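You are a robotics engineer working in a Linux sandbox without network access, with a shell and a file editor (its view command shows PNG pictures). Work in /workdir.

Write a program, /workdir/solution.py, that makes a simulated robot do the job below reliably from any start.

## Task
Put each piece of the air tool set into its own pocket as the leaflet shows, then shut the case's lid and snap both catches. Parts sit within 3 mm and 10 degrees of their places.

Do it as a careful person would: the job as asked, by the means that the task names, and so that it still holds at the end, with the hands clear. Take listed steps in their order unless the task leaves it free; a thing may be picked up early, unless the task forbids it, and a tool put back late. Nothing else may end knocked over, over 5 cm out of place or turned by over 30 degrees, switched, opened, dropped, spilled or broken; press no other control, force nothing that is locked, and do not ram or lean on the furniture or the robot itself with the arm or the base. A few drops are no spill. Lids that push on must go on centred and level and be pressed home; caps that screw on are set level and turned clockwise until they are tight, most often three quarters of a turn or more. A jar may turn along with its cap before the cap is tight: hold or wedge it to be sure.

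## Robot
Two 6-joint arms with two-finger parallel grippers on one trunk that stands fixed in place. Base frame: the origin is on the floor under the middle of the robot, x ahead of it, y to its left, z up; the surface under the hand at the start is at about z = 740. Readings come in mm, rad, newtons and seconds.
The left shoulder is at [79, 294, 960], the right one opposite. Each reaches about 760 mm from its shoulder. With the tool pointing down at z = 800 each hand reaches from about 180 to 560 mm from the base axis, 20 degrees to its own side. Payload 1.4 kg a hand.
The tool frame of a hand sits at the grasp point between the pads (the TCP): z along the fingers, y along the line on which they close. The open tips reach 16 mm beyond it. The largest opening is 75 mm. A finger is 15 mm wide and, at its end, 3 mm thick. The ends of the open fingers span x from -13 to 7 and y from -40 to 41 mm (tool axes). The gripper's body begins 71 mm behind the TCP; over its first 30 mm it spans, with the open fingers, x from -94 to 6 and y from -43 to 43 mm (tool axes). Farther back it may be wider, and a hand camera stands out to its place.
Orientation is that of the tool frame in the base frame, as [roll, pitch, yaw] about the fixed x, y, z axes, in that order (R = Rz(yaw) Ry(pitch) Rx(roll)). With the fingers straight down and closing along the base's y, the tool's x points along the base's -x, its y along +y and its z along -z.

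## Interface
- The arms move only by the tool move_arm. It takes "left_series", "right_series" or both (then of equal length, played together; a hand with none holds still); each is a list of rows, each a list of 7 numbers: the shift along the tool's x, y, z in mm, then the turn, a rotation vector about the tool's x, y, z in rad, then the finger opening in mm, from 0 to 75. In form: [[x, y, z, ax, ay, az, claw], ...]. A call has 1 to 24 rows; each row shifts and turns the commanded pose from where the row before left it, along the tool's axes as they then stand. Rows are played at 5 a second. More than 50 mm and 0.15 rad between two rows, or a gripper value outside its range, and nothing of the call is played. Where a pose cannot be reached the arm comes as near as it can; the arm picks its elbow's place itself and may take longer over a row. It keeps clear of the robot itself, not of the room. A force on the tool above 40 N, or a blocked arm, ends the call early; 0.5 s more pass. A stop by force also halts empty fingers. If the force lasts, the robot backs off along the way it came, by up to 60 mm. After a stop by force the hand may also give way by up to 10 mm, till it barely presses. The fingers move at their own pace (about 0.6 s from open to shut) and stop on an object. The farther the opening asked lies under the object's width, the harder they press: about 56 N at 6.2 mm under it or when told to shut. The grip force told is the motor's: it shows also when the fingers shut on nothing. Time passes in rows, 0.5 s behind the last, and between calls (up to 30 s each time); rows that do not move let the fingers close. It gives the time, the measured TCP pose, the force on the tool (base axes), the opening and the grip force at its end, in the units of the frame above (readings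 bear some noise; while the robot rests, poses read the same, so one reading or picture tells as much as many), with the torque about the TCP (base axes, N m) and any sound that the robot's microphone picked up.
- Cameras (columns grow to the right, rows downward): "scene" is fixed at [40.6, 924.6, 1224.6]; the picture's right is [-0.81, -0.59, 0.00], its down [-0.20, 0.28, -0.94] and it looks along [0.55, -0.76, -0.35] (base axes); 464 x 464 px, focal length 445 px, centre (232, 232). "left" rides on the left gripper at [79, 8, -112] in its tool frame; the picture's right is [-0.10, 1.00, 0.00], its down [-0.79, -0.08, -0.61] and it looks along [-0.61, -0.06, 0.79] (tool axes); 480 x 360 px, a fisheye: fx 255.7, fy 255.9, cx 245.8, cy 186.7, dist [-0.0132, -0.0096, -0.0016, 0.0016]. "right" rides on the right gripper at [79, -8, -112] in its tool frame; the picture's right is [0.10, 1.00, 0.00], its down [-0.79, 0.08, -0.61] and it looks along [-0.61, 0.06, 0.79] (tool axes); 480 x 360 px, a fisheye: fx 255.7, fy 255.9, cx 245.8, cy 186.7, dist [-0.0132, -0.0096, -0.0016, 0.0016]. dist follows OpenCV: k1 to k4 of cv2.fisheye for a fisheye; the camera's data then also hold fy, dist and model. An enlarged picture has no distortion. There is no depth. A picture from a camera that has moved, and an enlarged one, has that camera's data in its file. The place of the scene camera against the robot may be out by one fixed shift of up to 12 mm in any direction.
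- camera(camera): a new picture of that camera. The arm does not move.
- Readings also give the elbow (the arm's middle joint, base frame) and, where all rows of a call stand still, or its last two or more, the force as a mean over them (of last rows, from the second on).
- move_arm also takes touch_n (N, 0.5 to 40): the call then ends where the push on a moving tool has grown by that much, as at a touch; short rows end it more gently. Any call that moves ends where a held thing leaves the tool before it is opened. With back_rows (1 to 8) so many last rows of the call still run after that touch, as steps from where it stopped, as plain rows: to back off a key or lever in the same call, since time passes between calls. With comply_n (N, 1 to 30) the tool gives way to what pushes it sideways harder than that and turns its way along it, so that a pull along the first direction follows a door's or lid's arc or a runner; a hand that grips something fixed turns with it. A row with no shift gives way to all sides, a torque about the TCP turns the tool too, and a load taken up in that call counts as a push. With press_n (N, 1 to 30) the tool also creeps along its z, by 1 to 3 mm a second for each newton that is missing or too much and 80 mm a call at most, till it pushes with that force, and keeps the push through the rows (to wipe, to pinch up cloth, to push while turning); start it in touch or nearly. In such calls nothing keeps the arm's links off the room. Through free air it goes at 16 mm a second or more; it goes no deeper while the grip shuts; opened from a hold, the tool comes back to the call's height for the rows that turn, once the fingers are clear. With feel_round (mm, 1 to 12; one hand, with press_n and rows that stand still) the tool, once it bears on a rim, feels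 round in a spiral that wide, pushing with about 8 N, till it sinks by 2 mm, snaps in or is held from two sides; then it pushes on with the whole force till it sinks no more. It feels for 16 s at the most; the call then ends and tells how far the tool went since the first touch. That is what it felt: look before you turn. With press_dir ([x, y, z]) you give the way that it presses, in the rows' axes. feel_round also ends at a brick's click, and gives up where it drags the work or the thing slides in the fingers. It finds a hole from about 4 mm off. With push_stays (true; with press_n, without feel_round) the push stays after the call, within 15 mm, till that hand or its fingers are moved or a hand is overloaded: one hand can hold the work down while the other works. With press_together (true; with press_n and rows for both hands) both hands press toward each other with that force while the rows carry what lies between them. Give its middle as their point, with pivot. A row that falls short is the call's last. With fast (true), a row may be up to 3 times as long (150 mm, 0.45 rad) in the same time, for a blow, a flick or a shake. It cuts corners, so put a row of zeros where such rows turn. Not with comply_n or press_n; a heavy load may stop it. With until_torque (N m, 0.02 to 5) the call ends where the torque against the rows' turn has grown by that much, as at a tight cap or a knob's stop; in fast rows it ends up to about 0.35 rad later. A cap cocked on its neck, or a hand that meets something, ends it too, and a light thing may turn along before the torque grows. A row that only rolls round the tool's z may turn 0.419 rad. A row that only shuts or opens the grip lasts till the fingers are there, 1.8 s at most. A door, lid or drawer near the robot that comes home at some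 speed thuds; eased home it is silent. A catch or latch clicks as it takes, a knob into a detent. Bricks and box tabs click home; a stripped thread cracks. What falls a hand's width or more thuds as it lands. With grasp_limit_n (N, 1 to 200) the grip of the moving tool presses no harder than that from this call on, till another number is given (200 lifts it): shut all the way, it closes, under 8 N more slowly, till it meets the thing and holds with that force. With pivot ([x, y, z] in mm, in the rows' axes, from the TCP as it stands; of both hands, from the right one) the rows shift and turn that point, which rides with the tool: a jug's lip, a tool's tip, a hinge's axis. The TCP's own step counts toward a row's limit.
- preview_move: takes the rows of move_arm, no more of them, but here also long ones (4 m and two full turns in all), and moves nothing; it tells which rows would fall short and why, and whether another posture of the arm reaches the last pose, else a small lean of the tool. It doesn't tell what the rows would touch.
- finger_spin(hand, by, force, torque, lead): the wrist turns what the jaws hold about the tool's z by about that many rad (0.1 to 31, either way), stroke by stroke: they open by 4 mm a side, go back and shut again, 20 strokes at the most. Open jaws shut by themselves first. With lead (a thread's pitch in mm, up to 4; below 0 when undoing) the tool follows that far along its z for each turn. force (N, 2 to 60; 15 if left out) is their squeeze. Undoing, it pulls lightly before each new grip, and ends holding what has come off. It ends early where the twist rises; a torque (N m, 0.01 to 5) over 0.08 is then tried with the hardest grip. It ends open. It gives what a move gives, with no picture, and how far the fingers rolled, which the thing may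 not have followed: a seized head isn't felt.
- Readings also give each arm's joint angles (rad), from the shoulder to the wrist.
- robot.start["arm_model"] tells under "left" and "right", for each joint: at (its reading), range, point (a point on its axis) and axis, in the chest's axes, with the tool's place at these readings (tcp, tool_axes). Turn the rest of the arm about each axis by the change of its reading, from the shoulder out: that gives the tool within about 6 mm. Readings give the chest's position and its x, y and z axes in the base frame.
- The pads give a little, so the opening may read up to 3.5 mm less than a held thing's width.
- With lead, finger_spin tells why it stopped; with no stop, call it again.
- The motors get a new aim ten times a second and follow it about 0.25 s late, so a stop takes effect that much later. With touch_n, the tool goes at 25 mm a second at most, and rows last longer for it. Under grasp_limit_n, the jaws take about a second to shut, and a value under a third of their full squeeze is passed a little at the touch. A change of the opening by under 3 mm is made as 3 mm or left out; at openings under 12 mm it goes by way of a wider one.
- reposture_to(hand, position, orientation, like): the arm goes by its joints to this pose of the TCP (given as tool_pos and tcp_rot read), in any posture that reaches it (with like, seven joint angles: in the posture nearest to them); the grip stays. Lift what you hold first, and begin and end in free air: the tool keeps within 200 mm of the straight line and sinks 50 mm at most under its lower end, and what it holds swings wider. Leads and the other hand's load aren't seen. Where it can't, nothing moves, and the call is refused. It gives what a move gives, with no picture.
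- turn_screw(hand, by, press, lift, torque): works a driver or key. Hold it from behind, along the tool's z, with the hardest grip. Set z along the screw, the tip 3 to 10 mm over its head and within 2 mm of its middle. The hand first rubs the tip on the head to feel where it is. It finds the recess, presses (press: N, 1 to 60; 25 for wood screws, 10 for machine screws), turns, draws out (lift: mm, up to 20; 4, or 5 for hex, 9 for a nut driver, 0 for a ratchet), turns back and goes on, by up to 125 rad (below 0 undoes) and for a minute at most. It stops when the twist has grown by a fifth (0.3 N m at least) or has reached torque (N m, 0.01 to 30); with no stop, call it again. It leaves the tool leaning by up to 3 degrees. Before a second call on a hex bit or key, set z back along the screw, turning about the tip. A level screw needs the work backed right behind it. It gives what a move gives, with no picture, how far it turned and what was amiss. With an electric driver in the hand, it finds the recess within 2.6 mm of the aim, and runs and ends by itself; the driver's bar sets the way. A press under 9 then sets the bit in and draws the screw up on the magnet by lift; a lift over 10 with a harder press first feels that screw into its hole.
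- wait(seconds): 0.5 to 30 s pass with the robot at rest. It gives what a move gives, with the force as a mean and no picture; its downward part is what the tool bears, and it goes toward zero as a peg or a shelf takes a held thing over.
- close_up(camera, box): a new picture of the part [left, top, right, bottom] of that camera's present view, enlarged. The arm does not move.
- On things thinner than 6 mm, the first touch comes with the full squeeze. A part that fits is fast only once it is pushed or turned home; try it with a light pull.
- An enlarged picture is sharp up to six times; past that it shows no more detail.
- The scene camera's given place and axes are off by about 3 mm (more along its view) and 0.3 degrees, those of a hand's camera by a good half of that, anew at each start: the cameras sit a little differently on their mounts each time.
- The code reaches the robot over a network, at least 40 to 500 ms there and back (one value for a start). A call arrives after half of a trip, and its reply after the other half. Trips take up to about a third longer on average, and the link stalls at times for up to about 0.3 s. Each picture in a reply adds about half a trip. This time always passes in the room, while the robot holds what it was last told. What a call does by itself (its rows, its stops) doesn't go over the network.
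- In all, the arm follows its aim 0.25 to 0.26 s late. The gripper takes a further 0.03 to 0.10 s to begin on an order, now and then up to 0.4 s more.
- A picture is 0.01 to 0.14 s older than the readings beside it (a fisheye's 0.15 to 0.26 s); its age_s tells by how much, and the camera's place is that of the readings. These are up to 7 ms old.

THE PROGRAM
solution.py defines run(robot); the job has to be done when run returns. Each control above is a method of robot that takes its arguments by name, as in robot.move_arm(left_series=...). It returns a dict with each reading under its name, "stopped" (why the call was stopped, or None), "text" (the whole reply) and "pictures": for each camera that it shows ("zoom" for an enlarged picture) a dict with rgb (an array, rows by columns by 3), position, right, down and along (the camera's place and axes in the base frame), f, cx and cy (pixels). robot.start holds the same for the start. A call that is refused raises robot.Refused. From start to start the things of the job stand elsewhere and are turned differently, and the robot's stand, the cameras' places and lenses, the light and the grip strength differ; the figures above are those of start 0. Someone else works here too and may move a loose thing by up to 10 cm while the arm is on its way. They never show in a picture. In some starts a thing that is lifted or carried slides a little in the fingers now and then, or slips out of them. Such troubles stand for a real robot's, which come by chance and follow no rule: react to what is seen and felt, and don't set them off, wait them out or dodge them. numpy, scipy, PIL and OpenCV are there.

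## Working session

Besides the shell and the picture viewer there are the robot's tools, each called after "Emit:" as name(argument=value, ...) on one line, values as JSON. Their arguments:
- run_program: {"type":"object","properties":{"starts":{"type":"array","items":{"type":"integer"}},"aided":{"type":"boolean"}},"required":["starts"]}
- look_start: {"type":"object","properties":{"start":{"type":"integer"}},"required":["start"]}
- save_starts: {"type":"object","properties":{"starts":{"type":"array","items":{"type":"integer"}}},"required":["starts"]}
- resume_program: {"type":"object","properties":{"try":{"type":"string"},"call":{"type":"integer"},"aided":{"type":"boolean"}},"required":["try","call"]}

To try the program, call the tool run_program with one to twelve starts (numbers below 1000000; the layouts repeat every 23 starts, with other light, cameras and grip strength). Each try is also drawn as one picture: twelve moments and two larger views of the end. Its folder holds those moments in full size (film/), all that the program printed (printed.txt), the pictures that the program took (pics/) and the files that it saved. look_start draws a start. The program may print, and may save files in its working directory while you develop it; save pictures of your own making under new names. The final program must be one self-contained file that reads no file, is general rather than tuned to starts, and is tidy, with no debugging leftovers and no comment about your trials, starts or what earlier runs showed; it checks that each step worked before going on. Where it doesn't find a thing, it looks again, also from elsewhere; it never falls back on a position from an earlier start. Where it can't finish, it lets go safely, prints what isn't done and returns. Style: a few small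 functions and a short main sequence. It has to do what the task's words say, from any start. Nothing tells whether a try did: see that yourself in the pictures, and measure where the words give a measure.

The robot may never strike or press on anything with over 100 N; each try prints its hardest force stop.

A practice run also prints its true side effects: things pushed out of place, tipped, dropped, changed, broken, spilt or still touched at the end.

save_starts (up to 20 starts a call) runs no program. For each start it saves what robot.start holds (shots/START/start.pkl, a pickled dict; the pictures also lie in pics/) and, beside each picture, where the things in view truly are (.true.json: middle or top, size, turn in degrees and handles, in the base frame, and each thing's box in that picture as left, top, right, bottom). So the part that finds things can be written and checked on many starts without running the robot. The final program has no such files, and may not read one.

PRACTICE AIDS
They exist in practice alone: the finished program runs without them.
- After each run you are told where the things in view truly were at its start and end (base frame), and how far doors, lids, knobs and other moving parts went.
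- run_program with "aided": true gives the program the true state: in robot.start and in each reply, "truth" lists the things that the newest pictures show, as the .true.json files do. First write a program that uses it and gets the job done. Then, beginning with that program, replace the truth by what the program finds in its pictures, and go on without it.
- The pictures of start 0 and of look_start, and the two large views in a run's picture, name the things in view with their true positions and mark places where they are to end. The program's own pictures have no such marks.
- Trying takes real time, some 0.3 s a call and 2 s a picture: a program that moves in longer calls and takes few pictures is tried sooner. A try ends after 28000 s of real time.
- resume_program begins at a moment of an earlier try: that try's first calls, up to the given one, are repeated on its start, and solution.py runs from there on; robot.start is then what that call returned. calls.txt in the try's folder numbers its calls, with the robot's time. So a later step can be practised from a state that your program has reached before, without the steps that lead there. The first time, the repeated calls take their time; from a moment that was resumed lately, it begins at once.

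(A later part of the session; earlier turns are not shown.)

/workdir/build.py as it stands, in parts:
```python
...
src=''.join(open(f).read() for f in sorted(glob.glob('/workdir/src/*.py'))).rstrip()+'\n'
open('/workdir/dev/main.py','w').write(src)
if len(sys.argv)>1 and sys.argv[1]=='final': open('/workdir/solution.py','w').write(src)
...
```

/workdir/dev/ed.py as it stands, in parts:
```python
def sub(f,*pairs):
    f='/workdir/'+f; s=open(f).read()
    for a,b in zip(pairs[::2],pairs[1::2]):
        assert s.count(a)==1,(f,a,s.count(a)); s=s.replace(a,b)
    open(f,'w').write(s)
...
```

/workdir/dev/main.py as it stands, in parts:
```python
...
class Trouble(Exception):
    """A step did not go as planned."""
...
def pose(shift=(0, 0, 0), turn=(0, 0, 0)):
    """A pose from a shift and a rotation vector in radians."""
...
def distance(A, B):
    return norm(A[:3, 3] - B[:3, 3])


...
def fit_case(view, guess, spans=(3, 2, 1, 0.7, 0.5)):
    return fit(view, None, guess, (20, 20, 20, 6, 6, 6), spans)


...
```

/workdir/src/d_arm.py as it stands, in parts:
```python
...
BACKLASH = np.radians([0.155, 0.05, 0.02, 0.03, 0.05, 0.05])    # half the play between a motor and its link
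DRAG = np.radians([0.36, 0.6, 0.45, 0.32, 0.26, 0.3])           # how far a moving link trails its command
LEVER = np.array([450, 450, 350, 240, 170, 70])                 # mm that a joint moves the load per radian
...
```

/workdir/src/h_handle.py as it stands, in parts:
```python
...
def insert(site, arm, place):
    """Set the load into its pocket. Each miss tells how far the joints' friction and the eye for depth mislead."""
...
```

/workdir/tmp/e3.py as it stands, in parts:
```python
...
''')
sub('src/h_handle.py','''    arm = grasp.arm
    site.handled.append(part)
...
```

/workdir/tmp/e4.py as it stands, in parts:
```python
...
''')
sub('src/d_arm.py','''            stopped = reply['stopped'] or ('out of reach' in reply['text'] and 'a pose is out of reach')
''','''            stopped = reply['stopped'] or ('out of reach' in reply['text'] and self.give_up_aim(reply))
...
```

```bash
cd /workdir; cat src/f_find.py src/i_lid.py
```

```text
# ---------------------------------------------------------------- finding the parts

def look_at_table(site, arm, point, radius):
    view = arm.look(np.asarray(point, float), radius)
    view.screens.append((TRAY, site.case))
    return view


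def look_at_part(site, arm, part, border):
    radius = part.kind.radius + border
    return look_at_table(site, arm, part.middle, radius) if part.stands else arm.look(part.middle, radius)


def note_parts(site, parts):
    """Enter newly seen parts in place of the older entries that they supersede."""
    older = [old for old in site.loose if not any(overlap(old, new) for new in parts)]
    for kind, count in site.counts().items():
        seen = [part for part in parts if part.kind is kind]
        others = sorted((part for part in older if part.kind is kind),
                        key=lambda old: -min([norm(old.middle - new.middle) for new in seen], default=0))
        older = [part for part in older if part not in others[max(count - len(seen), 0):]]
    site.loose = older + parts
    site.standing += [part.middle[:2] for part in parts]


def take_in(site, looks):
    """Note the parts in looks, also those that only show through the open lid."""
    parts, behind = recognise(looks, site.counts()), apply(site.case, (190, 0, -14))
    veiled = [(view.unveiled(), behind, 150) for view, centre, reach in looks if norm(centre - behind) < reach + 150]
    note_parts(site, recognise(veiled, site.counts(), parts))


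def table_looks(site, arm, aside):
    """Pictures of an arm's side of the table; aside shifts the places looked from."""
    for x, pitch, range_ in ((300, 0, 390), (505, -15, 400), (710, -30, 430)):
        middle = np.array([x, (330 + aside) * arm.sign, TABLE])
        for y in (110, 330, 550) if face(site, arm, middle, -azimuth(arm, middle) * arm.sign, pitch, range_) else ():
            centre = np.array([x, y * arm.sign, TABLE + 10])
            yield look_at_table(site, arm, centre, 160), centre, 165


def survey(site, aside=0):
    take_in(site, [look for arm in site.arms for look in table_looks(site, arm, aside)])


def look_behind(site, arm):
    """Note the parts behind the case, while the lid is down."""
    looks = []
    for y in (90, -90):
        centre = apply(site.case, (200, y, -14))
        if face(site, arm, centre, 0, -25, 300):
            looks.append((look_at_table(site, arm, centre, 130), centre, 135))
            looks[-1][0].screens.append((LID, site.case @ lid_frame(site.lid)))
    note_parts(site, recognise(looks, site.counts()))


def look_again(site, arm, part):
    """A close look at a loose part and its neighbours. Gives whether it still lies about where it did."""
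    kind, radius = part.kind, part.kind.radius + 45
    view = look_at_part(site, arm, part, 45)
    T, met = track(view, part)
    seen = recognise([(view, part.middle, radius)], site.counts()) if part.stands else []
    there = [other for other in seen if overlap(other, part)]
    if there and there[0].kind is kind:
        turn = heading(inv(there[0].pose) @ part.pose)
        anew = there[0].pose @ turned(Z, round(turn / kind.period) * kind.period if kind.period else turn)
        T = max((T, met), track(view, Part(kind, anew)), key=lambda entry: entry[1])[0]
    elif there or met < (0.6 if part.stands else 0.4):
        site.loose.remove(part)
        if part.stands:
            take_in(site, [(look_at_table(site, arm, part.middle, 170), part.middle, 170)])
        return False
    part.pose = raised(T, part.middle[2] - apply(T, kind.shape.middle)[2])
    note_parts(site, [part] + [other for other in seen if other not in there])
    return True


# ---------------------------------------------------------------- finding a part that has fallen or sits badly

def look_among(site, arm, point, radius):
    """A picture with the known parts blanked out. On the case, the foam's pattern corrects the camera's pose."""
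    view = arm.look(point, radius)
    view.screens += [(part.kind.shape, part.pose) for part in site.loose + site.packed]
    if site.floor(point) > TABLE:
        case, met = fit_case(view, site.case, (5, 3, 2, 1, 0.7, 0.5))
        if met > 0.55 and distance(case, site.case) < 12:
            return View(view.picture, site.case @ inv(case) @ view.camera, view.screens)
    return view


def laid_down(kind, T, slant):
    """A part that rests on the table, squared up where no more than slant degrees are missing."""
    excess = tilt(T) - Part(kind, T).lean
    T = swivelled(kind.shape, T, unit(np.cross(T[:3, 2], Z)), excess if abs(excess) < slant else 0)
    return Part(kind, raised(T, TABLE - apply(T, kind.shape.points)[:, 2].min()))


def judge(site, views, kind, spot):
    """Note the part of a kind that views show near a spot, in its pocket or anyhow. Gives whether there is one."""
    for seat in site.free_seats(kind):
        part = Part(kind, site.case @ seat, seat)
        if norm(part.middle - spot) < 30 and np.mean([shows_seated(view, part, site.case) for view in views]) > 0.63:
            site.packed.append(part)
            return True
    spots = [(point, site.floor(point)) for point in (spot, *prism(circle(24, sides=5), 0, 0)[::2] + spot)]
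    for merit, T in fallen_poses(views, site.case, kind, spots, 8):
        part = Part(kind, T)
        if site.floor(part.middle) == TABLE and apply(T, kind.shape.points)[:, 2].min() < TABLE + 9:
            part = laid_down(kind, T, 14)
        if merit > 0.92 and not any(norm(part.middle - other.middle) < 12 for other in site.loose + site.packed):
            site.loose.append(part)
            return True
    return False


def inspect(site, kind, spot):
    """Look from three sides for a part near a spot. Gives whether it is there."""
    arm = site.nearest_arm(spot)
    views = [look_among(site, arm, spot, kind.radius + 55)
             for turn, pitch in ((45, -30), (0, -5), (-45, -30)) if face(site, arm, spot, turn, pitch, 230)]
    return bool(views) and judge(site, views, kind, spot)


def suspects(site, view, kind, centre, reach):
    """The points of a square where a part may lie in any posture: the likeliest on the table and on the case."""
    table, step = View(view.picture, view.camera, view.screens + [(TRAY, site.case)]), 0.7 * kind.radius + 8
    foam = apply(site.case, block(np.arange(step / 2 - 85, 90, step), np.arange(step / 2 - 142, 142, step), [5]))
    on_table = [(spot, TABLE) for _, spot in likely_spots(table, np.array([*centre[:2], TABLE + 10]), reach, [kind])]
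    on_foam = [(spot, site.case[2, 3] - 2) for spot in foam if max(abs(spot - centre)) < reach]
    found = []
    for spots, least in ((on_table, 0.72), (on_foam, 0.88)):
        limit = len(found) + 3
        for merit, T in fallen_poses([view], site.case, kind, spots, 2):
            middle = apply(T, kind.shape.middle)
            if merit > least and len(found) < limit and all(norm(middle - point) > 25 for _, point in found):
                found.append((merit - least, middle))
    return [point for _, point in sorted(found, key=merit_of, reverse=True)]


def hunt(site, kind, centres):
    """Look round each of the centres for a part in any posture. Gives whether it was found."""
    for centre in centres:
        arm = site.nearest_arm(centre)
        if face(site, arm, centre, 0, -5, 300):
            view = look_among(site, arm, centre, 140)
            if any(inspect(site, kind, spot) for spot in suspects(site, view, kind, centre, 130)):
                return True
    return False


def confirm(site, arm, part):
    """Check from where the hand is that a packed part sits in its pocket; if in doubt, it counts as missing."""
    site.packed.remove(part)
    seated = shows_seated(look_among(site, arm, part.middle, part.kind.radius + 50), part, site.case) > 0.6
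    (site.packed if seated else site.handled).append(part)
    site.stalls *= not seated


def review(site):
    """Check every packed part once more."""
    for arm in site.arms:
        if face(site, arm, apply(site.case, (0, 70 * arm.sign, 0)), 0, -20, 240):
            for part in [part for part in site.packed if part.seat[1, 3] * arm.sign > 0]:
                confirm(site, arm, part)

# ---------------------------------------------------------------- the lid and its catches

TAB_PINCH = 12      # newtons, light enough for the tab to pivot
AJAR = 8            # degrees


def lid_strain(site, arm):
    """How awkward it is for an arm to swing the lid by its tab; infinite where it cannot."""
    room = min(arm.room(arm.inverse(site.tab_pose(angle))) for angle in np.linspace(0, LID_OPEN, 10))
    return 1 / room if room > 0.02 else np.inf


def lid_arms(site):
    return sorted(site.arms, key=lambda arm: lid_strain(site, arm))


def sight_tab(site, arm):
    """How far the tab shows from where the arm expects it."""
    lid = site.case @ lid_frame(site.lid)
    view = arm.look(apply(lid, TAB), 45)
    seen, met = max((fit(view, TAB_AND_RIM, lid @ pose(shift), (2, 2, 1, 0.5, 0.5, 1.5), (4, *SPANS))
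                     for shift in block((-5, 0, 5), (-4, 4), (-2, 3))), key=lambda entry: entry[1])
    return np.clip(apply(seen, TAB) - apply(lid, TAB), -8, 8) * (met > 0.75)


def take_lid(site, arm):
    arm.opening, site.tab_miss = 75, 0
    relocate_case(site, arm)
    T, over_rim = site.tab_pose(site.lid), X * (-4 if site.lid else 0)
    travel(site, arm, T @ pose(over_rim - Z * 35))
    for deeper in (0, 5):
        site.tab_miss = sight_tab(site, arm)
        aim = pose(site.tab_miss) @ T @ pose(Z * deeper)
        arm.follow([arm.inverse(aim @ pose(over_rim - Z * back)) for back in (24, 12, 0)], 6, still=1)
        for _ in range(3):
            if distance(arm.tool, aim) > 2.5:
                arm.nudge(0.8 * (aim - arm.tool)[:3, 3])
        arm.jaws(0, grasp_limit_n=TAB_PINCH)
        if abs(arm.gap - TAB_WIDTH) < 4:
            site.holder = arm
            return
        arm.jaws(75)
        arm.line(T @ pose(over_rim - Z * 35), 8, still=1)
    raise Trouble('the jaws missed the tab of the lid')


def check_tab(arm):
    if arm.gap < TAB_WIDTH - 6:
        raise Trouble('the tab of the lid slipped out of the jaws')


def swing_lid(site, angle):
    """Swing the held lid to an angle; the last of its way down is slow."""
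    if angle < AJAR < site.lid:
        swing_lid(site, AJAR)
    arm, angles = site.holder, np.linspace(site.lid, angle, 15)
    park(site, site.other(arm))
    stopped = arm.follow([arm.inverse(site.tab_pose(a)) for a in angles[1:]], 1.5 if angle < AJAR else 12, still=1)
    reached = min(angles, key=lambda a: distance(site.tab_pose(a), arm.tool))
    short = stopped and abs(reached - angle) > 5
    site.lid = max(reached if short else angle, 0)
    check(short and stopped)
    check_tab(arm)


def in_the_way(site, way):
    """The loose parts that the case would meet in being drawn that far."""
    passed = [blend(site.case, site.supposing(way).case, step / 8) for step in range(1, 9) if way != site.drawn]
    return [part for part in site.loose
            if any(TRAY.apart(apply(inv(case) @ part.pose, part.kind.skin)) < 3 for case in passed)]


def can_draw(site, arm, way):
    """Whether an arm can still work the lid with the case drawn that far, and nothing lies in the way."""
    trial = site.supposing(way)
    return way == site.drawn or (
        trial.case[0, 3] > 400 and lid_strain(trial, arm) < np.inf and not in_the_way(site, way))


def haul(arm, goal):
    """Drag what the jaws hold toward a pose, with the jaws kept level and as far as the arm can go; then ease off."""
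    for _ in range(20):
        lag, twisted = apply(goal, PINCH) - apply(arm.tool, PINCH), twist(inv(arm.tool) @ goal)[3:] * (1, 0, 1)
        if norm(lag[:2]) < 6 or arm.nudge(np.clip(0.7 * lag, -10, 10), 0.7 * twisted):
            break
    arm.run(list(np.linspace(arm.command, arm.motors, 12)), still=1)


def draw_case(site, way):
    """Slide the case by the tab of its lid till it is drawn that far; 0 puts it back in its place."""
    arm, trial = site.holder, replace(site.supposing(way), steep=True)
    if way == site.drawn or not can_draw(site, arm, way):
        return
    swing_lid(site, AJAR)       # the soft arm dips as it pushes, and must not bear down on the case
    arm.jaws(0, grasp_limit_n=40)
    site.drawn, site.steep, goal = max(way, site.drawn), True, trial.tab_pose(AJAR)
    if way:
        arm.line(goal, 4, still=2)
    haul(arm, goal)
    check_tab(arm)
    site.drawn = way
    site.move_case(pose((apply(arm.tool, PINCH) - apply(goal, PINCH)) * (1, 1, 0)) @ trial.case)
    check(arm.line(site.tab_pose(AJAR), 6, grasp_limit_n=TAB_PINCH))


def leave_lid(site):
    arm, site.holder, site.steep = site.holder, None, bool(site.drawn)
    arm.jaws(75)
    arm.line(arm.tool @ pose(Z * -35) if site.lid else pose((-10, 0, 45)) @ arm.tool, 8)


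def open_lid(site):
    draw_case(site, 0)
    swing_lid(site, LID_OPEN)
    leave_lid(site)


def shut_lid(site):
    if site.lid:
        take_lid(site, lid_arms(site)[0])
        draw_case(site, 0)
        swing_lid(site, -2.5)
        leave_lid(site)


def snap(site, arm, catch):
    """Push a catch's lever up and home with the flat of the shut fingers."""
    shut_lid(site)
    relocate_case(site, arm)
    if site.lid:
        raise Trouble('the lid is not shut')
    fingers = turned(Y, -np.interp(site.case[0, 3], (410, 460), (28, 38))) @ hand((0, 0, 0), -90 * arm.sign)
    at = lambda x, z: site.case @ catch @ pose((x, 0, z)) @ fingers @ pose((1, 0, -16))
    arm.jaws(0)
    travel(site, arm, at(-45, 40))
    arm.lower(at(-45, 7))
    arm.follow([arm.inverse(at(x, z)) for x, z in ((-28, 8), (-17, 14), (-4, 21))], 4, still=2)
    for _ in range(4):
        if not arm.clicked:
            arm.nudge(4 * site.case[:3, 0])
    snapped = arm.clicked
    arm.line(at(-30, 55), 8)
    arm.opening = 75
    if not snapped:
        raise Trouble('a catch did not click')
```

```bash
cd /workdir; cat > tmp/e1.py <<'EOF'
import sys; sys.path.insert(0,'/workdir/dev')
from ed import *
sub('src/h_handle.py',"""    case, met = fit_case(view, site.case, (5, 3, 2, 1, 0.7, 0.5))
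    if met < 0.52 or distance(case, site.case) > 12:
        raise Trouble('the case is not where it was')
    return case
""","""    for shift in (0 * X, 4 * X, -4 * X, 4 * Y, -4 * Y):
        case, met = fit_case(view, site.case @ pose(shift), (5, 3, 2, 1, 0.7, 0.5))
        if met > 0.52 and distance(case, site.case) < 12:
            return case
    raise Trouble('the case is not where it was')
""")
sub('src/d_arm.py',"np.radians([0.36, 0.6,","np.radians([0.31, 0.6,")
EOF
cat dev/ed.py | head -30; ./py tmp/e1.py; python3 build.py dev t_full; cat solution.py; grep -n "DRAG =" src/d_arm.py; cat dev/t_full.py
```

```text
def sub(f,*pairs):
    f='/workdir/'+f; s=open(f).read()
    for a,b in zip(pairs[::2],pairs[1::2]):
        assert s.count(a)==1,(f,a,s.count(a)); s=s.replace(a,b)
    open(f,'w').write(s)
def between(f,a,b,new):
    f='/workdir/'+f; s=open(f).read(); i=s.index(a); j=s.index(b,i+1) if b else len(s)
    open(f,'w').write(s[:i]+new+s[j:])
2030 lines
import sys
sys.path.insert(0,'/workdir/dev')
from t_full import run
7:DRAG = np.radians([0.31, 0.6, 0.45, 0.32, 0.26, 0.3])           # how far a moving link trails its command
from hook import *
run=wrap(main.run)
```

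Emit:
run_program(starts=[75,76,85,86,88,70,87,90,84,71,72,74], aided=true)

```text
start 75: the program ran to its end; ended at 948 s after 441 calls; force stops 0; side effects: none; picture: runs/053_start75/film.png
truly, at the start (base frame, mm): blow gun middle [536.0, 332.0, 751.0], turned -91.0 degrees; dial gauge middle [515.0, -217.0, 752.0], turned 17.0 degrees; thread tape roll middle [312.0, -278.0, 749.0], turned 111.0 degrees; tire chuck middle [305.0, 332.0, 749.0], turned -122.0 degrees; quick coupler middle [393.0, -267.0, 762.0], turned -136.0 degrees; hex reducer middle [612.0, -107.0, 755.0], turned -156.0 degrees; quick coupler middle [513.0, -296.0, 762.0], turned -78.0 degrees; hex reducer middle [574.0, -395.0, 755.0], turned -133.0 degrees; steel nipple middle [247.0, 104.0, 760.0], turned -113.0 degrees; steel nipple middle [451.0, -215.0, 760.0], turned 69.0 degrees; steel nipple middle [515.0, -120.0, 760.0], turned -40.0 degrees; tee connector middle [462.0, 446.0, 748.0], turned -54.0 degrees; elbow connector middle [490.0, 530.0, 748.0], turned -7.0 degrees; straight connector middle [433.0, 304.0, 748.0], turned 123.0 degrees; left case catch middle [296.0, 135.0, 757.0], turned to 60.0 degrees (shut 0.0, open 60.0); air tool case middle [402.0, 50.0, 752.0], turned -90.0 degrees
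truly, at the end (base frame, mm): blow gun middle [434.0, 113.0, 766.0], turned -90.0 degrees; dial gauge middle [440.0, 12.0, 766.0], turned -89.0 degrees; thread tape roll middle [451.0, -52.0, 767.0], turned -127.0 degrees; tire chuck middle [342.0, 122.0, 768.0], turned -90.0 degrees; quick coupler middle [345.0, -62.0, 770.0], turned -74.0 degrees; hex reducer middle [345.0, -22.0, 772.0], turned 150.0 degrees; quick coupler middle [392.0, -62.0, 770.0], turned -35.0 degrees; hex reducer middle [392.0, -22.0, 772.0], turned -150.0 degrees; steel nipple middle [342.0, 18.0, 774.0], turned -89.0 degrees; steel nipple middle [380.0, 16.0, 774.0], turned 90.0 degrees; steel nipple middle [362.0, 48.0, 774.0], turned -33.0 degrees; tee connector middle [424.0, 91.0, 767.0], turned -89.0 degrees; elbow connector middle [379.0, 87.0, 767.0], turned -91.0 degrees; straight connector middle [375.0, 148.0, 768.0], turned 90.0 degrees; left case catch middle [310.0, 135.0, 764.0], turned to 0.0 degrees (shut 0.0, open 60.0)
truly, parts that move: left case catch turns from 0 (shut) to 60 (open) degrees: 60 at the start, 0 to 60 on the way, 0 at the end; right case catch turns from 0 (shut) to 60 (open) degrees: 60 at the start, -0 to 60 on the way, -0 at the end; clear case lid turns from 0 (shut) to 108 (open) degrees: 108 at the start, -0 to 108 on the way, -0 at the end
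>> The case is packed, shut and snapped.
real 961.17 cpu 124.00 calls 441 pics 177

start 76: the program ran to its end; ended at 1158 s after 520 calls; force stops 0; side effects: none; picture: runs/053_start76/film.png
truly, at the start (base frame, mm): blow gun middle [596.0, 259.0, 751.0], turned -42.0 degrees; dial gauge middle [557.0, -164.0, 752.0], turned 158.0 degrees; thread tape roll middle [492.0, -371.0, 749.0], turned -64.0 degrees; tire chuck middle [308.0, 339.0, 749.0], turned -135.0 degrees; quick coupler middle [353.0, -208.0, 762.0], turned 158.0 degrees; hex reducer middle [360.0, -255.0, 755.0], turned -130.0 degrees; quick coupler middle [275.0, -323.0, 762.0], turned -131.0 degrees; hex reducer middle [247.0, -77.0, 755.0], turned 150.0 degrees; steel nipple middle [457.0, -152.0, 760.0], turned -91.0 degrees; steel nipple middle [263.0, 51.0, 760.0], turned 21.0 degrees; steel nipple middle [414.0, -355.0, 760.0], turned -145.0 degrees; tee connector middle [467.0, 344.0, 748.0], turned 5.0 degrees; elbow connector middle [397.0, 231.0, 748.0], turned 105.0 degrees; straight connector middle [270.0, 466.0, 748.0], turned 91.0 degrees; left case catch middle [296.0, 135.0, 757.0], turned to 60.0 degrees (shut 0.0, open 60.0); air tool case middle [402.0, 50.0, 752.0], turned -90.0 degrees
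truly, at the end (base frame, mm): blow gun middle [435.0, 114.0, 766.0], turned -90.0 degrees; dial gauge middle [440.0, 12.0, 766.0], turned -89.0 degrees; thread tape roll middle [451.0, -53.0, 767.0], turned -64.0 degrees; tire chuck middle [343.0, 122.0, 768.0], turned -90.0 degrees; quick coupler middle [346.0, -62.0, 770.0], turned -161.0 degrees; hex reducer middle [392.0, -22.0, 772.0], turned -90.0 degrees; quick coupler middle [393.0, -62.0, 770.0], turned -51.0 degrees; hex reducer middle [347.0, -22.0, 772.0], turned 90.0 degrees; steel nipple middle [362.0, 47.0, 774.0], turned -89.0 degrees; steel nipple middle [380.0, 18.0, 774.0], turned 31.0 degrees; steel nipple middle [343.0, 17.0, 774.0], turned -149.0 degrees; tee connector middle [423.0, 90.0, 767.0], turned -90.0 degrees; elbow connector middle [379.0, 87.0, 767.0], turned -90.0 degrees; straight connector middle [373.0, 147.0, 768.0], turned 90.0 degrees
truly, parts that move: left case catch turns from 0 (shut) to 60 (open) degrees: 60 at the start, 0.1 to 60 on the way, 0.1 at the end; right case catch turns from 0 (shut) to 60 (open) degrees: 60 at the start, -0 to 60 on the way, -0 at the end; clear case lid turns from 0 (shut) to 108 (open) degrees: 108 at the start, -0 to 108 on the way, -0 at the end
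>> Setback: the tee connector slipped out of the jaws.
>> Setback: the dial gauge slipped out of the jaws.
>> The case is packed, shut and snapped.
real 1352.68 cpu 267.09 calls 520 pics 214

start 85: the program ran to its end; ended at 1165 s after 506 calls; force stops 0; side effects: none; picture: runs/053_start85/film.png
truly, at the start (base frame, mm): blow gun middle [447.0, 197.0, 751.0], turned -3.0 degrees; dial gauge middle [460.0, -558.0, 752.0], turned 124.0 degrees; thread tape roll middle [312.0, -264.0, 749.0], turned -40.0 degrees; tire chuck middle [310.0, 255.0, 749.0], turned -83.0 degrees; quick coupler middle [368.0, -403.0, 762.0], turned 86.0 degrees; hex reducer middle [405.0, -248.0, 755.0], turned -69.0 degrees; quick coupler middle [254.0, -507.0, 762.0], turned 24.0 degrees; hex reducer middle [471.0, -296.0, 755.0], turned 158.0 degrees; steel nipple middle [260.0, -189.0, 760.0], turned 35.0 degrees; steel nipple middle [243.0, -343.0, 760.0], turned 51.0 degrees; steel nipple middle [460.0, -468.0, 760.0], turned -52.0 degrees; tee connector middle [634.0, 265.0, 748.0], turned 165.0 degrees; elbow connector middle [550.0, -98.0, 748.0], turned -101.0 degrees; straight connector middle [262.0, 161.0, 748.0], turned 177.0 degrees; left case catch middle [296.0, 35.0, 757.0], turned to 60.0 degrees (shut 0.0, open 60.0); right case catch middle [296.0, -135.0, 757.0], turned to 60.0 degrees (shut 0.0, open 60.0)
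truly, at the end (base frame, mm): blow gun middle [431.0, 12.0, 766.0], turned -90.0 degrees; dial gauge middle [436.0, -90.0, 766.0], turned -91.0 degrees; thread tape roll middle [446.0, -154.0, 767.0], turned 59.0 degrees; tire chuck middle [341.0, 22.0, 768.0], turned -90.0 degrees; quick coupler middle [389.0, -162.0, 770.0], turned 104.0 degrees; hex reducer middle [343.0, -123.0, 772.0], turned -90.0 degrees; quick coupler middle [342.0, -163.0, 770.0], turned 83.0 degrees; hex reducer middle [388.0, -123.0, 772.0], turned 150.0 degrees; steel nipple middle [358.0, -54.0, 774.0], turned 89.0 degrees; steel nipple middle [337.0, -84.0, 774.0], turned 91.0 degrees; steel nipple middle [375.0, -84.0, 774.0], turned 31.0 degrees; tee connector middle [420.0, -10.0, 767.0], turned -90.0 degrees; elbow connector middle [374.0, -16.0, 767.0], turned -90.0 degrees; straight connector middle [372.0, 47.0, 768.0], turned 90.0 degrees; right case catch middle [306.0, -136.0, 764.0], turned to -0.0 degrees (shut 0.0, open 60.0)
truly, parts that move: left case catch turns from 0 (shut) to 60 (open) degrees: 60 at the start, -0 to 60 on the way, -0 at the end; right case catch turns from 0 (shut) to 60 (open) degrees: 60 at the start, -0 to 60 on the way, -0 at the end; clear case lid turns from 0 (shut) to 108 (open) degrees: 108 at the start, -0 to 108 on the way, -0 at the end
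>> Setback: the jaws missed the elbow connector.
>> The case is packed, shut and snapped.
real 1155.02 cpu 151.92 calls 506 pics 194

start 86: the program ran to its end; ended at 1013 s after 473 calls; force stops 0; side effects: none; picture: runs/053_start86/film.png
truly, at the start (base frame, mm): blow gun middle [532.0, 232.0, 751.0], turned 96.0 degrees; dial gauge middle [513.0, -433.0, 752.0], turned 55.0 degrees; thread tape roll middle [601.0, -117.0, 749.0], turned 53.0 degrees; tire chuck middle [392.0, 330.0, 749.0], turned -72.0 degrees; quick coupler middle [518.0, -281.0, 762.0], turned -110.0 degrees; hex reducer middle [251.0, -60.0, 755.0], turned 128.0 degrees; quick coupler middle [336.0, -228.0, 762.0], turned 162.0 degrees; hex reducer middle [276.0, -434.0, 755.0], turned -116.0 degrees; steel nipple middle [324.0, -298.0, 760.0], turned -51.0 degrees; steel nipple middle [299.0, -186.0, 760.0], turned -70.0 degrees; steel nipple middle [405.0, -393.0, 760.0], turned -165.0 degrees; tee connector middle [276.0, 378.0, 748.0], turned -81.0 degrees; elbow connector middle [334.0, 199.0, 748.0], turned 26.0 degrees; straight connector middle [260.0, 56.0, 748.0], turned 18.0 degrees; right case catch middle [296.0, -85.0, 757.0], turned to 60.0 degrees (shut 0.0, open 60.0); left case catch middle [296.0, 85.0, 757.0], turned to 60.0 degrees (shut 0.0, open 60.0)
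truly, at the end (base frame, mm): blow gun middle [436.0, 64.0, 766.0], turned -90.0 degrees; dial gauge middle [440.0, -39.0, 766.0], turned -90.0 degrees; thread tape roll middle [452.0, -102.0, 767.0], turned 134.0 degrees; tire chuck middle [343.0, 71.0, 768.0], turned -90.0 degrees; quick coupler middle [393.0, -113.0, 770.0], turned -88.0 degrees; hex reducer middle [393.0, -73.0, 772.0], turned 90.0 degrees; quick coupler middle [346.0, -113.0, 770.0], turned -178.0 degrees; hex reducer middle [346.0, -73.0, 772.0], turned -90.0 degrees; steel nipple middle [380.0, -34.0, 774.0], turned 31.0 degrees; steel nipple middle [362.0, -3.0, 774.0], turned 30.0 degrees; steel nipple middle [342.0, -34.0, 774.0], turned -149.0 degrees; tee connector middle [424.0, 42.0, 767.0], turned -90.0 degrees; elbow connector middle [380.0, 36.0, 767.0], turned -89.0 degrees; straight connector middle [375.0, 98.0, 768.0], turned 91.0 degrees
truly, parts that move: right case catch turns from 0 (shut) to 60 (open) degrees: 60 at the start, 0.1 to 60 on the way, 0.1 at the end; left case catch turns from 0 (shut) to 60 (open) degrees: 60 at the start, -0 to 60 on the way, -0 at the end; clear case lid turns from 0 (shut) to 108 (open) degrees: 108 at the start, -0 to 108 on the way, -0 at the end
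>> The case is packed, shut and snapped.
real 1092.69 cpu 145.31 calls 473 pics 185

start 88: the program ran to its end; ended at 1424 s after 570 calls; force stops 0; side effects: none; picture: runs/053_start88/film.png
truly, at the start (base frame, mm): blow gun middle [671.0, 312.0, 751.0], turned -102.0 degrees; dial gauge middle [727.0, -107.0, 752.0], turned -19.0 degrees; thread tape roll middle [599.0, -257.0, 749.0], turned 152.0 degrees; tire chuck middle [465.0, 335.0, 749.0], turned -99.0 degrees; quick coupler middle [428.0, -299.0, 762.0], turned 84.0 degrees; hex reducer middle [421.0, 12.0, 755.0], turned -112.0 degrees; quick coupler middle [492.0, -426.0, 762.0], turned 145.0 degrees; hex reducer middle [482.0, -290.0, 755.0], turned -138.0 degrees; steel nipple middle [419.0, -175.0, 760.0], turned -147.0 degrees; steel nipple middle [676.0, -189.0, 760.0], turned 16.0 degrees; steel nipple middle [580.0, -365.0, 760.0], turned -3.0 degrees; tee connector middle [442.0, 203.0, 748.0], turned -112.0 degrees; elbow connector middle [526.0, 299.0, 748.0], turned -150.0 degrees; straight connector middle [567.0, 374.0, 748.0], turned 86.0 degrees
truly, at the end (base frame, mm): blow gun middle [584.0, 71.0, 766.0], turned -87.0 degrees; dial gauge middle [596.0, -30.0, 766.0], turned -86.0 degrees; thread tape roll middle [611.0, -92.0, 767.0], turned 177.0 degrees; tire chuck middle [493.0, 75.0, 768.0], turned -86.0 degrees; quick coupler middle [506.0, -109.0, 770.0], turned 62.0 degrees; hex reducer middle [504.0, -68.0, 772.0], turned -147.0 degrees; quick coupler middle [553.0, -106.0, 770.0], turned -170.0 degrees; hex reducer middle [551.0, -67.0, 772.0], turned -147.0 degrees; steel nipple middle [537.0, -28.0, 774.0], turned -145.0 degrees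; steel nipple middle [516.0, 1.0, 774.0], turned 35.0 degrees; steel nipple middle [499.0, -31.0, 774.0], turned 93.0 degrees; tee connector middle [575.0, 48.0, 767.0], turned -86.0 degrees; elbow connector middle [532.0, 40.0, 767.0], turned -86.0 degrees; straight connector middle [523.0, 101.0, 768.0], turned 94.0 degrees
truly, parts that move: left case catch turns from 0 (shut) to 60 (open) degrees: 60 at the start, -0 to 60 on the way, -0 at the end; right case catch turns from 0 (shut) to 60 (open) degrees: 60 at the start, 0.1 to 60 on the way, 0.1 at the end; clear case lid turns from 0 (shut) to 108 (open) degrees: 108 at the start, -0 to 108 on the way, -0 at the end
>> Setback: the quick coupler slipped out of the jaws.
>> Setback: the case is not where it was.
>> The case is packed, shut and snapped.
real 1380.21 cpu 202.54 calls 570 pics 211

start 70: the program ran to its end; ended at 2834 s after 993 calls; force stops 0; side effects: none; picture: runs/053_start70/film.png
truly, at the start (base frame, mm): blow gun middle [652.0, 335.0, 751.0], turned 128.0 degrees; dial gauge middle [663.0, -10.0, 752.0], turned -78.0 degrees; thread tape roll middle [521.0, -217.0, 749.0], turned -163.0 degrees; tire chuck middle [369.0, 268.0, 749.0], turned -107.0 degrees; quick coupler middle [625.0, -122.0, 762.0], turned 101.0 degrees; hex reducer middle [561.0, -404.0, 755.0], turned -12.0 degrees; quick coupler middle [622.0, -395.0, 762.0], turned -26.0 degrees; hex reducer middle [346.0, -238.0, 755.0], turned 37.0 degrees; steel nipple middle [605.0, -195.0, 760.0], turned -5.0 degrees; steel nipple middle [354.0, 47.0, 760.0], turned 75.0 degrees; steel nipple middle [373.0, -100.0, 760.0], turned -105.0 degrees; tee connector middle [652.0, 494.0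, 748.0], turned -143.0 degrees; elbow connector middle [446.0, 402.0, 748.0], turned -1.0 degrees; straight connector middle [492.0, 334.0, 748.0], turned -88.0 degrees; left case catch middle [396.0, 135.0, 757.0], turned to 60.0 degrees (shut 0.0, open 60.0); air tool case middle [502.0, 50.0, 752.0], turned -90.0 degrees
truly, at the end (base frame, mm): blow gun middle [527.0, 112.0, 766.0], turned -90.0 degrees; dial gauge middle [533.0, 12.0, 766.0], turned -87.0 degrees; thread tape roll middle [546.0, -52.0, 767.0], turned -131.0 degrees; tire chuck middle [437.0, 122.0, 768.0], turned -89.0 degrees; quick coupler middle [489.0, -63.0, 770.0], turned 105.0 degrees; hex reducer middle [487.0, -22.0, 772.0], turned 30.0 degrees; quick coupler middle [440.0, -64.0, 770.0], turned 18.0 degrees; hex reducer middle [440.0, -24.0, 772.0], turned 90.0 degrees; steel nipple middle [454.0, 46.0, 774.0], turned 32.0 degrees; steel nipple middle [435.0, 15.0, 774.0], turned 34.0 degrees; steel nipple middle [474.0, 15.0, 774.0], turned -93.0 degrees; tee connector middle [516.0, 89.0, 767.0], turned -89.0 degrees; elbow connector middle [472.0, 85.0, 767.0], turned -89.0 degrees; straight connector middle [467.0, 148.0, 768.0], turned -89.0 degrees
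truly, parts that move: left case catch turns from 0 (shut) to 60 (open) degrees: 60 at the start, -0 to 60 on the way, -0 at the end; right case catch turns from 0 (shut) to 60 (open) degrees: 60 at the start, -0 to 60 on the way, -0 at the end; clear case lid turns from 0 (shut) to 108 (open) degrees: 108 at the start, -0 to 108 on the way, -0 at the end
>> Setback: the jaws missed the dial gauge.
>> Setback: the jaws missed the dial gauge.
>> Setback: the jaws missed the dial gauge.
>> Setback: the dial gauge cannot be brought to its pocket.
>> Setback: the dial gauge does not go into its pocket.
>> The case is packed, shut and snapped.
real 2844.13 cpu 626.48 calls 993 pics 264

start 87: the program ran to its end; ended at 1749 s after 761 calls; force stops 5, the hardest at 40 N; side effects: none; picture: runs/053_start87/film.png
truly, at the start (base frame, mm): blow gun middle [640.0, 198.0, 751.0], turned 160.0 degrees; dial gauge middle [477.0, -320.0, 752.0], turned 169.0 degrees; thread tape roll middle [699.0, -529.0, 749.0], turned -137.0 degrees; tire chuck middle [433.0, 249.0, 749.0], turned -115.0 degrees; quick coupler middle [569.0, -427.0, 762.0], turned -65.0 degrees; hex reducer middle [350.0, -141.0, 755.0], turned 107.0 degrees; quick coupler middle [441.0, -439.0, 762.0], turned -74.0 degrees; hex reducer middle [692.0, -203.0, 755.0], turned 75.0 degrees; steel nipple middle [413.0, -250.0, 760.0], turned 54.0 degrees; steel nipple middle [363.0, -379.0, 760.0], turned 43.0 degrees; steel nipple middle [666.0, -341.0, 760.0], turned 174.0 degrees; tee connector middle [487.0, 140.0, 748.0], turned -8.0 degrees; elbow connector middle [394.0, 336.0, 748.0], turned -91.0 degrees; straight connector middle [414.0, 156.0, 748.0], turned 141.0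 degrees; left case catch middle [396.0, 35.0, 757.0], turned to 60.0 degrees (shut 0.0, open 60.0); air tool case middle [501.0, -50.0, 752.0], turned -90.0 degrees
truly, at the end (base frame, mm): blow gun middle [533.0, 14.0, 766.0], turned -90.0 degrees; dial gauge middle [539.0, -89.0, 766.0], turned -90.0 degrees; thread tape roll middle [534.0, -347.0, 749.0], turned -104.0 degrees; tire chuck middle [442.0, 23.0, 768.0], turned -90.0 degrees; quick coupler middle [492.0, -163.0, 770.0], turned -26.0 degrees; hex reducer middle [493.0, -123.0, 772.0], turned 90.0 degrees; quick coupler middle [445.0, -162.0, 770.0], turned -56.0 degrees; hex reducer middle [446.0, -123.0, 772.0], turned -90.0 degrees; steel nipple middle [441.0, -83.0, 774.0], turned 91.0 degrees; steel nipple middle [480.0, -82.0, 774.0], turned 91.0 degrees; steel nipple middle [460.0, -52.0, 774.0], turned 93.0 degrees; tee connector middle [523.0, -10.0, 767.0], turned -90.0 degrees; elbow connector middle [480.0, -14.0, 767.0], turned -89.0 degrees; straight connector middle [473.0, 47.0, 767.0], turned 90.0 degrees
truly, parts that move: left case catch turns from 0 (shut) to 60 (open) degrees: 60 at the start, 60 to 60 on the way, 60 at the end; right case catch turns from 0 (shut) to 60 (open) degrees: 60 at the start, 60 to 60 on the way, 60 at the end; clear case lid turns from 0 (shut) to 108 (open) degrees: 108 at the start, 14 to 108 on the way, 108 at the end
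>> Setback: the elbow connector cannot be brought to its pocket.
>> Setback: the fingers met something on their way to the steel nipple.
>> Setback: the hex reducer slipped out of the jaws.
>> Setback: the case is not where it was.
>> Setback: the case is not where it was.
>> Setback: the case is not where it was.
>> Setback: the case is not where it was.
>> Setback: an arm was stopped: stopped in row 2 (right hand): the force on the tool passed its limit at 40 N (the readings are from after the stop); the commanded pose is now the measured one.
>> Setback: the case is not where it was.
>> Setback: an arm was stopped: stopped in row 2 (right hand): the force on the tool passed its limit at 40 N (the readings are from after the stop); the commanded pose is now the measured one.
>> Not done: check the pockets, shut the lid, snap the left catch, snap the right catch
real 1689.91 cpu 354.09 calls 761 pics 320

start 90: the program ran to its end; ended at 1453 s after 681 calls; force stops 0; side effects: none; picture: runs/053_start90/film.png
truly, at the start (base frame, mm): blow gun middle [627.0, 319.0, 751.0], turned 39.0 degrees; dial gauge middle [564.0, -380.0, 752.0], turned 11.0 degrees; thread tape roll middle [502.0, -550.0, 749.0], turned -69.0 degrees; tire chuck middle [494.0, 192.0, 749.0], turned -128.0 degrees; quick coupler middle [760.0, -381.0, 762.0], turned 101.0 degrees; hex reducer middle [348.0, -230.0, 755.0], turned 43.0 degrees; quick coupler middle [373.0, -450.0, 762.0], turned 120.0 degrees; hex reducer middle [669.0, -199.0, 755.0], turned 35.0 degrees; steel nipple middle [399.0, -339.0, 760.0], turned -82.0 degrees; steel nipple middle [424.0, -414.0, 760.0], turned -174.0 degrees; steel nipple middle [693.0, -323.0, 760.0], turned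 -83.0 degrees; tee connector middle [405.0, 152.0, 748.0], turned 33.0 degrees; elbow connector middle [421.0, 289.0, 748.0], turned -1.0 degrees; straight connector middle [690.0, 82.0, 748.0], turned 96.0 degrees; left case catch middle [396.0, -15.0, 757.0], turned to 60.0 degrees (shut 0.0, open 60.0); air tool case middle [501.0, -100.0, 752.0], turned -90.0 degrees
truly, at the end (base frame, mm): blow gun middle [538.0, 143.0, 766.0], turned -97.0 degrees; dial gauge middle [531.0, 41.0, 766.0], turned -96.0 degrees; thread tape roll middle [534.0, -24.0, 767.0], turned -40.0 degrees; tire chuck middle [447.0, 162.0, 768.0], turned -97.0 degrees; quick coupler middle [430.0, -22.0, 770.0], turned 153.0 degrees; hex reducer middle [481.0, 12.0, 772.0], turned 23.0 degrees; quick coupler middle [476.0, -29.0, 770.0], turned 172.0 degrees; hex reducer middle [434.0, 18.0, 772.0], turned 83.0 degrees; steel nipple middle [434.0, 56.0, 774.0], turned -104.0 degrees; steel nipple middle [457.0, 84.0, 774.0], turned 81.0 degrees; steel nipple middle [472.0, 52.0, 774.0], turned -104.0 degrees; tee connector middle [524.0, 121.0, 767.0], turned -97.0 degrees; elbow connector middle [479.0, 121.0, 767.0], turned -97.0 degrees; straight connector middle [482.0, 184.0, 768.0], turned 84.0 degrees
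truly, parts that move: left case catch turns from 0 (shut) to 60 (open) degrees: 60 at the start, -0 to 60 on the way, -0 at the end; right case catch turns from 0 (shut) to 60 (open) degrees: 60 at the start, -0 to 60 on the way, -0 at the end; clear case lid turns from 0 (shut) to 108 (open) degrees: 108 at the start, -0 to 108 on the way, -0 at the end
>> Setback: the steel nipple slipped out of the jaws.
>> Setback: the case is not where it was.
>> Setback: the case is not where it was.
>> The case is packed, shut and snapped.
real 1530.40 cpu 265.57 calls 681 pics 260

start 84: the program ran to its end; ended at 1217 s after 492 calls; force stops 0; side effects: none; picture: runs/053_start84/film.png
truly, at the start (base frame, mm): blow gun middle [503.0, 297.0, 751.0], turned 2.0 degrees; dial gauge middle [608.0, -124.0, 752.0], turned 177.0 degrees; thread tape roll middle [552.0, -255.0, 749.0], turned -174.0 degrees; tire chuck middle [363.0, 357.0, 749.0], turned -89.0 degrees; quick coupler middle [693.0, -180.0, 762.0], turned 2.0 degrees; hex reducer middle [428.0, -174.0, 755.0], turned -49.0 degrees; quick coupler middle [322.0, -196.0, 762.0], turned -160.0 degrees; hex reducer middle [375.0, -156.0, 755.0], turned -108.0 degrees; steel nipple middle [453.0, -305.0, 760.0], turned 83.0 degrees; steel nipple middle [362.0, -244.0, 760.0], turned -22.0 degrees; steel nipple middle [508.0, -357.0, 760.0], turned -74.0 degrees; tee connector middle [580.0, 384.0, 748.0], turned -62.0 degrees; elbow connector middle [293.0, 181.0, 748.0], turned -115.0 degrees; straight connector middle [462.0, 380.0, 748.0], turned 155.0 degrees; right case catch middle [346.0, -35.0, 757.0], turned to 60.0 degrees (shut 0.0, open 60.0)
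truly, at the end (base frame, mm): blow gun middle [485.0, 113.0, 766.0], turned -90.0 degrees; dial gauge middle [490.0, 11.0, 766.0], turned -91.0 degrees; thread tape roll middle [500.0, -52.0, 767.0], turned -173.0 degrees; tire chuck middle [391.0, 124.0, 768.0], turned -90.0 degrees; quick coupler middle [443.0, -63.0, 770.0], turned 22.0 degrees; hex reducer middle [443.0, -23.0, 772.0], turned -30.0 degrees; quick coupler middle [396.0, -61.0, 770.0], turned -158.0 degrees; hex reducer middle [396.0, -22.0, 772.0], turned 90.0 degrees; steel nipple middle [411.0, 48.0, 774.0], turned 150.0 degrees; steel nipple middle [392.0, 17.0, 774.0], turned 30.0 degrees; steel nipple middle [430.0, 16.0, 774.0], turned -32.0 degrees; tee connector middle [473.0, 91.0, 767.0], turned -90.0 degrees; elbow connector middle [428.0, 88.0, 767.0], turned -90.0 degrees; straight connector middle [424.0, 149.0, 768.0], turned 90.0 degrees
truly, parts that move: right case catch turns from 0 (shut) to 60 (open) degrees: 60 at the start, 0.1 to 60 on the way, 0.1 at the end; left case catch turns from 0 (shut) to 60 (open) degrees: 60 at the start, -0 to 60 on the way, -0 at the end; clear case lid turns from 0 (shut) to 108 (open) degrees: 108 at the start, -0 to 108 on the way, -0 at the end
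>> Setback: the steel nipple slipped out of the jaws.
>> Setback: the hex reducer slipped out of the jaws.
>> The case is packed, shut and snapped.
real 1189.36 cpu 173.97 calls 492 pics 195

start 71: the program ran to its end; ended at 1064 s after 458 calls; force stops 0; side effects: none; picture: runs/053_start71/film.png
truly, at the start (base frame, mm): blow gun middle [603.0, 461.0, 751.0], turned 141.0 degrees; dial gauge middle [568.0, -377.0, 752.0], turned 159.0 degrees; thread tape roll middle [324.0, -355.0, 749.0], turned -89.0 degrees; tire chuck middle [466.0, 396.0, 749.0], turned -103.0 degrees; quick coupler middle [380.0, -245.0, 762.0], turned 111.0 degrees; hex reducer middle [484.0, -181.0, 755.0], turned 173.0 degrees; quick coupler middle [299.0, -193.0, 762.0], turned 98.0 degrees; hex reducer middle [633.0, -204.0, 755.0], turned 2.0 degrees; steel nipple middle [711.0, 31.0, 760.0], turned 146.0 degrees; steel nipple middle [394.0, -154.0, 760.0], turned -4.0 degrees; steel nipple middle [327.0, -139.0, 760.0], turned 19.0 degrees; tee connector middle [297.0, 154.0, 748.0], turned -61.0 degrees; elbow connector middle [485.0, 242.0, 748.0], turned 23.0 degrees; straight connector middle [374.0, 312.0, 748.0], turned -39.0 degrees; left case catch middle [346.0, 135.0, 757.0], turned to 60.0 degrees (shut 0.0, open 60.0); air tool case middle [452.0, 50.0, 752.0], turned -90.0 degrees
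truly, at the end (base frame, mm): blow gun middle [483.0, 113.0, 766.0], turned -90.0 degrees; dial gauge middle [489.0, 11.0, 766.0], turned -91.0 degrees; thread tape roll middle [501.0, -52.0, 767.0], turned -68.0 degrees; tire chuck middle [392.0, 121.0, 768.0], turned -90.0 degrees; quick coupler middle [442.0, -63.0, 770.0], turned 152.0 degrees; hex reducer middle [442.0, -23.0, 772.0], turned -148.0 degrees; quick coupler middle [396.0, -63.0, 770.0], turned 80.0 degrees; hex reducer middle [395.0, -24.0, 772.0], turned 31.0 degrees; steel nipple middle [410.0, 48.0, 774.0], turned 31.0 degrees; steel nipple middle [429.0, 16.0, 774.0], turned 31.0 degrees; steel nipple middle [392.0, 16.0, 774.0], turned 31.0 degrees; tee connector middle [472.0, 91.0, 767.0], turned -90.0 degrees; elbow connector middle [428.0, 86.0, 767.0], turned -88.0 degrees; straight connector middle [422.0, 147.0, 768.0], turned -90.0 degrees
truly, parts that move: left case catch turns from 0 (shut) to 60 (open) degrees: 60 at the start, -0 to 60 on the way, -0 at the end; right case catch turns from 0 (shut) to 60 (open) degrees: 60 at the start, 0.1 to 60 on the way, 0.1 at the end; clear case lid turns from 0 (shut) to 108 (open) degrees: 108 at the start, -0 to 108 on the way, -0 at the end
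>> The case is packed, shut and snapped.
real 1127.96 cpu 154.78 calls 458 pics 169

start 72: the program ran to its end; ended at 1164 s after 506 calls; force stops 0; side effects: none; picture: runs/053_start72/film.png
truly, at the start (base frame, mm): blow gun middle [587.0, 433.0, 751.0], turned 73.0 degrees; dial gauge middle [532.0, -502.0, 752.0], turned 69.0 degrees; thread tape roll middle [599.0, -269.0, 749.0], turned -98.0 degrees; tire chuck middle [404.0, 255.0, 749.0], turned -105.0 degrees; quick coupler middle [561.0, -339.0, 762.0], turned 75.0 degrees; hex reducer middle [295.0, -235.0, 755.0], turned 32.0 degrees; quick coupler middle [598.0, -196.0, 762.0], turned -28.0 degrees; hex reducer middle [515.0, -302.0, 755.0], turned 20.0 degrees; steel nipple middle [614.0, -84.0, 760.0], turned 102.0 degrees; steel nipple middle [307.0, -481.0, 760.0], turned -85.0 degrees; steel nipple middle [433.0, -281.0, 760.0], turned -90.0 degrees; tee connector middle [464.0, 368.0, 748.0], turned -61.0 degrees; elbow connector middle [343.0, 274.0, 748.0], turned -101.0 degrees; straight connector middle [314.0, 140.0, 748.0], turned -168.0 degrees; left case catch middle [346.0, 85.0, 757.0], turned to 60.0 degrees (shut 0.0, open 60.0); air tool case middle [452.0, 0.0, 752.0], turned -90.0 degrees
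truly, at the end (base frame, mm): blow gun middle [484.0, 64.0, 766.0], turned -91.0 degrees; dial gauge middle [489.0, -38.0, 766.0], turned -89.0 degrees; thread tape roll middle [499.0, -103.0, 767.0], turned -99.0 degrees; tire chuck middle [393.0, 74.0, 768.0], turned -90.0 degrees; quick coupler middle [395.0, -112.0, 770.0], turned 115.0 degrees; hex reducer middle [441.0, -71.0, 772.0], turned 90.0 degrees; quick coupler middle [443.0, -111.0, 770.0], turned -69.0 degrees; hex reducer middle [395.0, -72.0, 772.0], turned 90.0 degrees; steel nipple middle [410.0, -2.0, 774.0], turned 89.0 degrees; steel nipple middle [391.0, -32.0, 774.0], turned 30.0 degrees; steel nipple middle [430.0, -32.0, 774.0], turned -30.0 degrees; tee connector middle [472.0, 42.0, 767.0], turned -90.0 degrees; elbow connector middle [430.0, 37.0, 767.0], turned -90.0 degrees; straight connector middle [424.0, 99.0, 768.0], turned 90.0 degrees
truly, parts that move: left case catch turns from 0 (shut) to 60 (open) degrees: 60 at the start, -0 to 60 on the way, -0 at the end; right case catch turns from 0 (shut) to 60 (open) degrees: 60 at the start, -0 to 60 on the way, -0 at the end; clear case lid turns from 0 (shut) to 108 (open) degrees: 108 at the start, -0 to 108 on the way, -0 at the end
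>> The case is packed, shut and snapped.
real 1204.78 cpu 176.51 calls 506 pics 201

start 74: the program ran to its end; ended at 1092 s after 483 calls; force stops 0; side effects: none; picture: runs/053_start74/film.png
truly, at the start (base frame, mm): blow gun middle [647.0, 233.0, 751.0], turned 99.0 degrees; dial gauge middle [627.0, -111.0, 752.0], turned -26.0 degrees; thread tape roll middle [410.0, -495.0, 749.0], turned 144.0 degrees; tire chuck middle [499.0, 287.0, 749.0], turned -119.0 degrees; quick coupler middle [602.0, -297.0, 762.0], turned -11.0 degrees; hex reducer middle [356.0, -283.0, 755.0], turned 112.0 degrees; quick coupler middle [367.0, -187.0, 762.0], turned 10.0 degrees; hex reducer middle [319.0, -231.0, 755.0], turned 144.0 degrees; steel nipple middle [461.0, -334.0, 760.0], turned 72.0 degrees; steel nipple middle [490.0, -192.0, 760.0], turned 116.0 degrees; steel nipple middle [438.0, -378.0, 760.0], turned 150.0 degrees; tee connector middle [412.0, 381.0, 748.0], turned -97.0 degrees; elbow connector middle [406.0, 306.0, 748.0], turned 134.0 degrees; straight connector middle [361.0, 374.0, 748.0], turned 82.0 degrees; left case catch middle [346.0, 85.0, 757.0], turned to 60.0 degrees (shut 0.0, open 60.0); air tool case middle [452.0, 0.0, 752.0], turned -90.0 degrees
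truly, at the end (base frame, mm): blow gun middle [484.0, 63.0, 766.0], turned -90.0 degrees; dial gauge middle [489.0, -39.0, 766.0], turned -90.0 degrees; thread tape roll middle [500.0, -101.0, 767.0], turned -177.0 degrees; tire chuck middle [393.0, 73.0, 768.0], turned -90.0 degrees; quick coupler middle [395.0, -111.0, 770.0], turned 14.0 degrees; hex reducer middle [442.0, -72.0, 772.0], turned 30.0 degrees; quick coupler middle [442.0, -111.0, 770.0], turned -12.0 degrees; hex reducer middle [396.0, -72.0, 772.0], turned 150.0 degrees; steel nipple middle [392.0, -33.0, 774.0], turned 151.0 degrees; steel nipple middle [430.0, -33.0, 774.0], turned 150.0 degrees; steel nipple middle [410.0, -1.0, 774.0], turned -150.0 degrees; tee connector middle [473.0, 41.0, 767.0], turned -90.0 degrees; elbow connector middle [430.0, 38.0, 767.0], turned -90.0 degrees; straight connector middle [425.0, 99.0, 768.0], turned 90.0 degrees
truly, parts that move: left case catch turns from 0 (shut) to 60 (open) degrees: 60 at the start, -0 to 60 on the way, -0 at the end; right case catch turns from 0 (shut) to 60 (open) degrees: 60 at the start, 0.1 to 60 on the way, 0.1 at the end; clear case lid turns from 0 (shut) to 108 (open) degrees: 108 at the start, -0 to 108 on the way, -0 at the end
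>> The case is packed, shut and snapped.
real 1150.75 cpu 159.68 calls 483 pics 188
```

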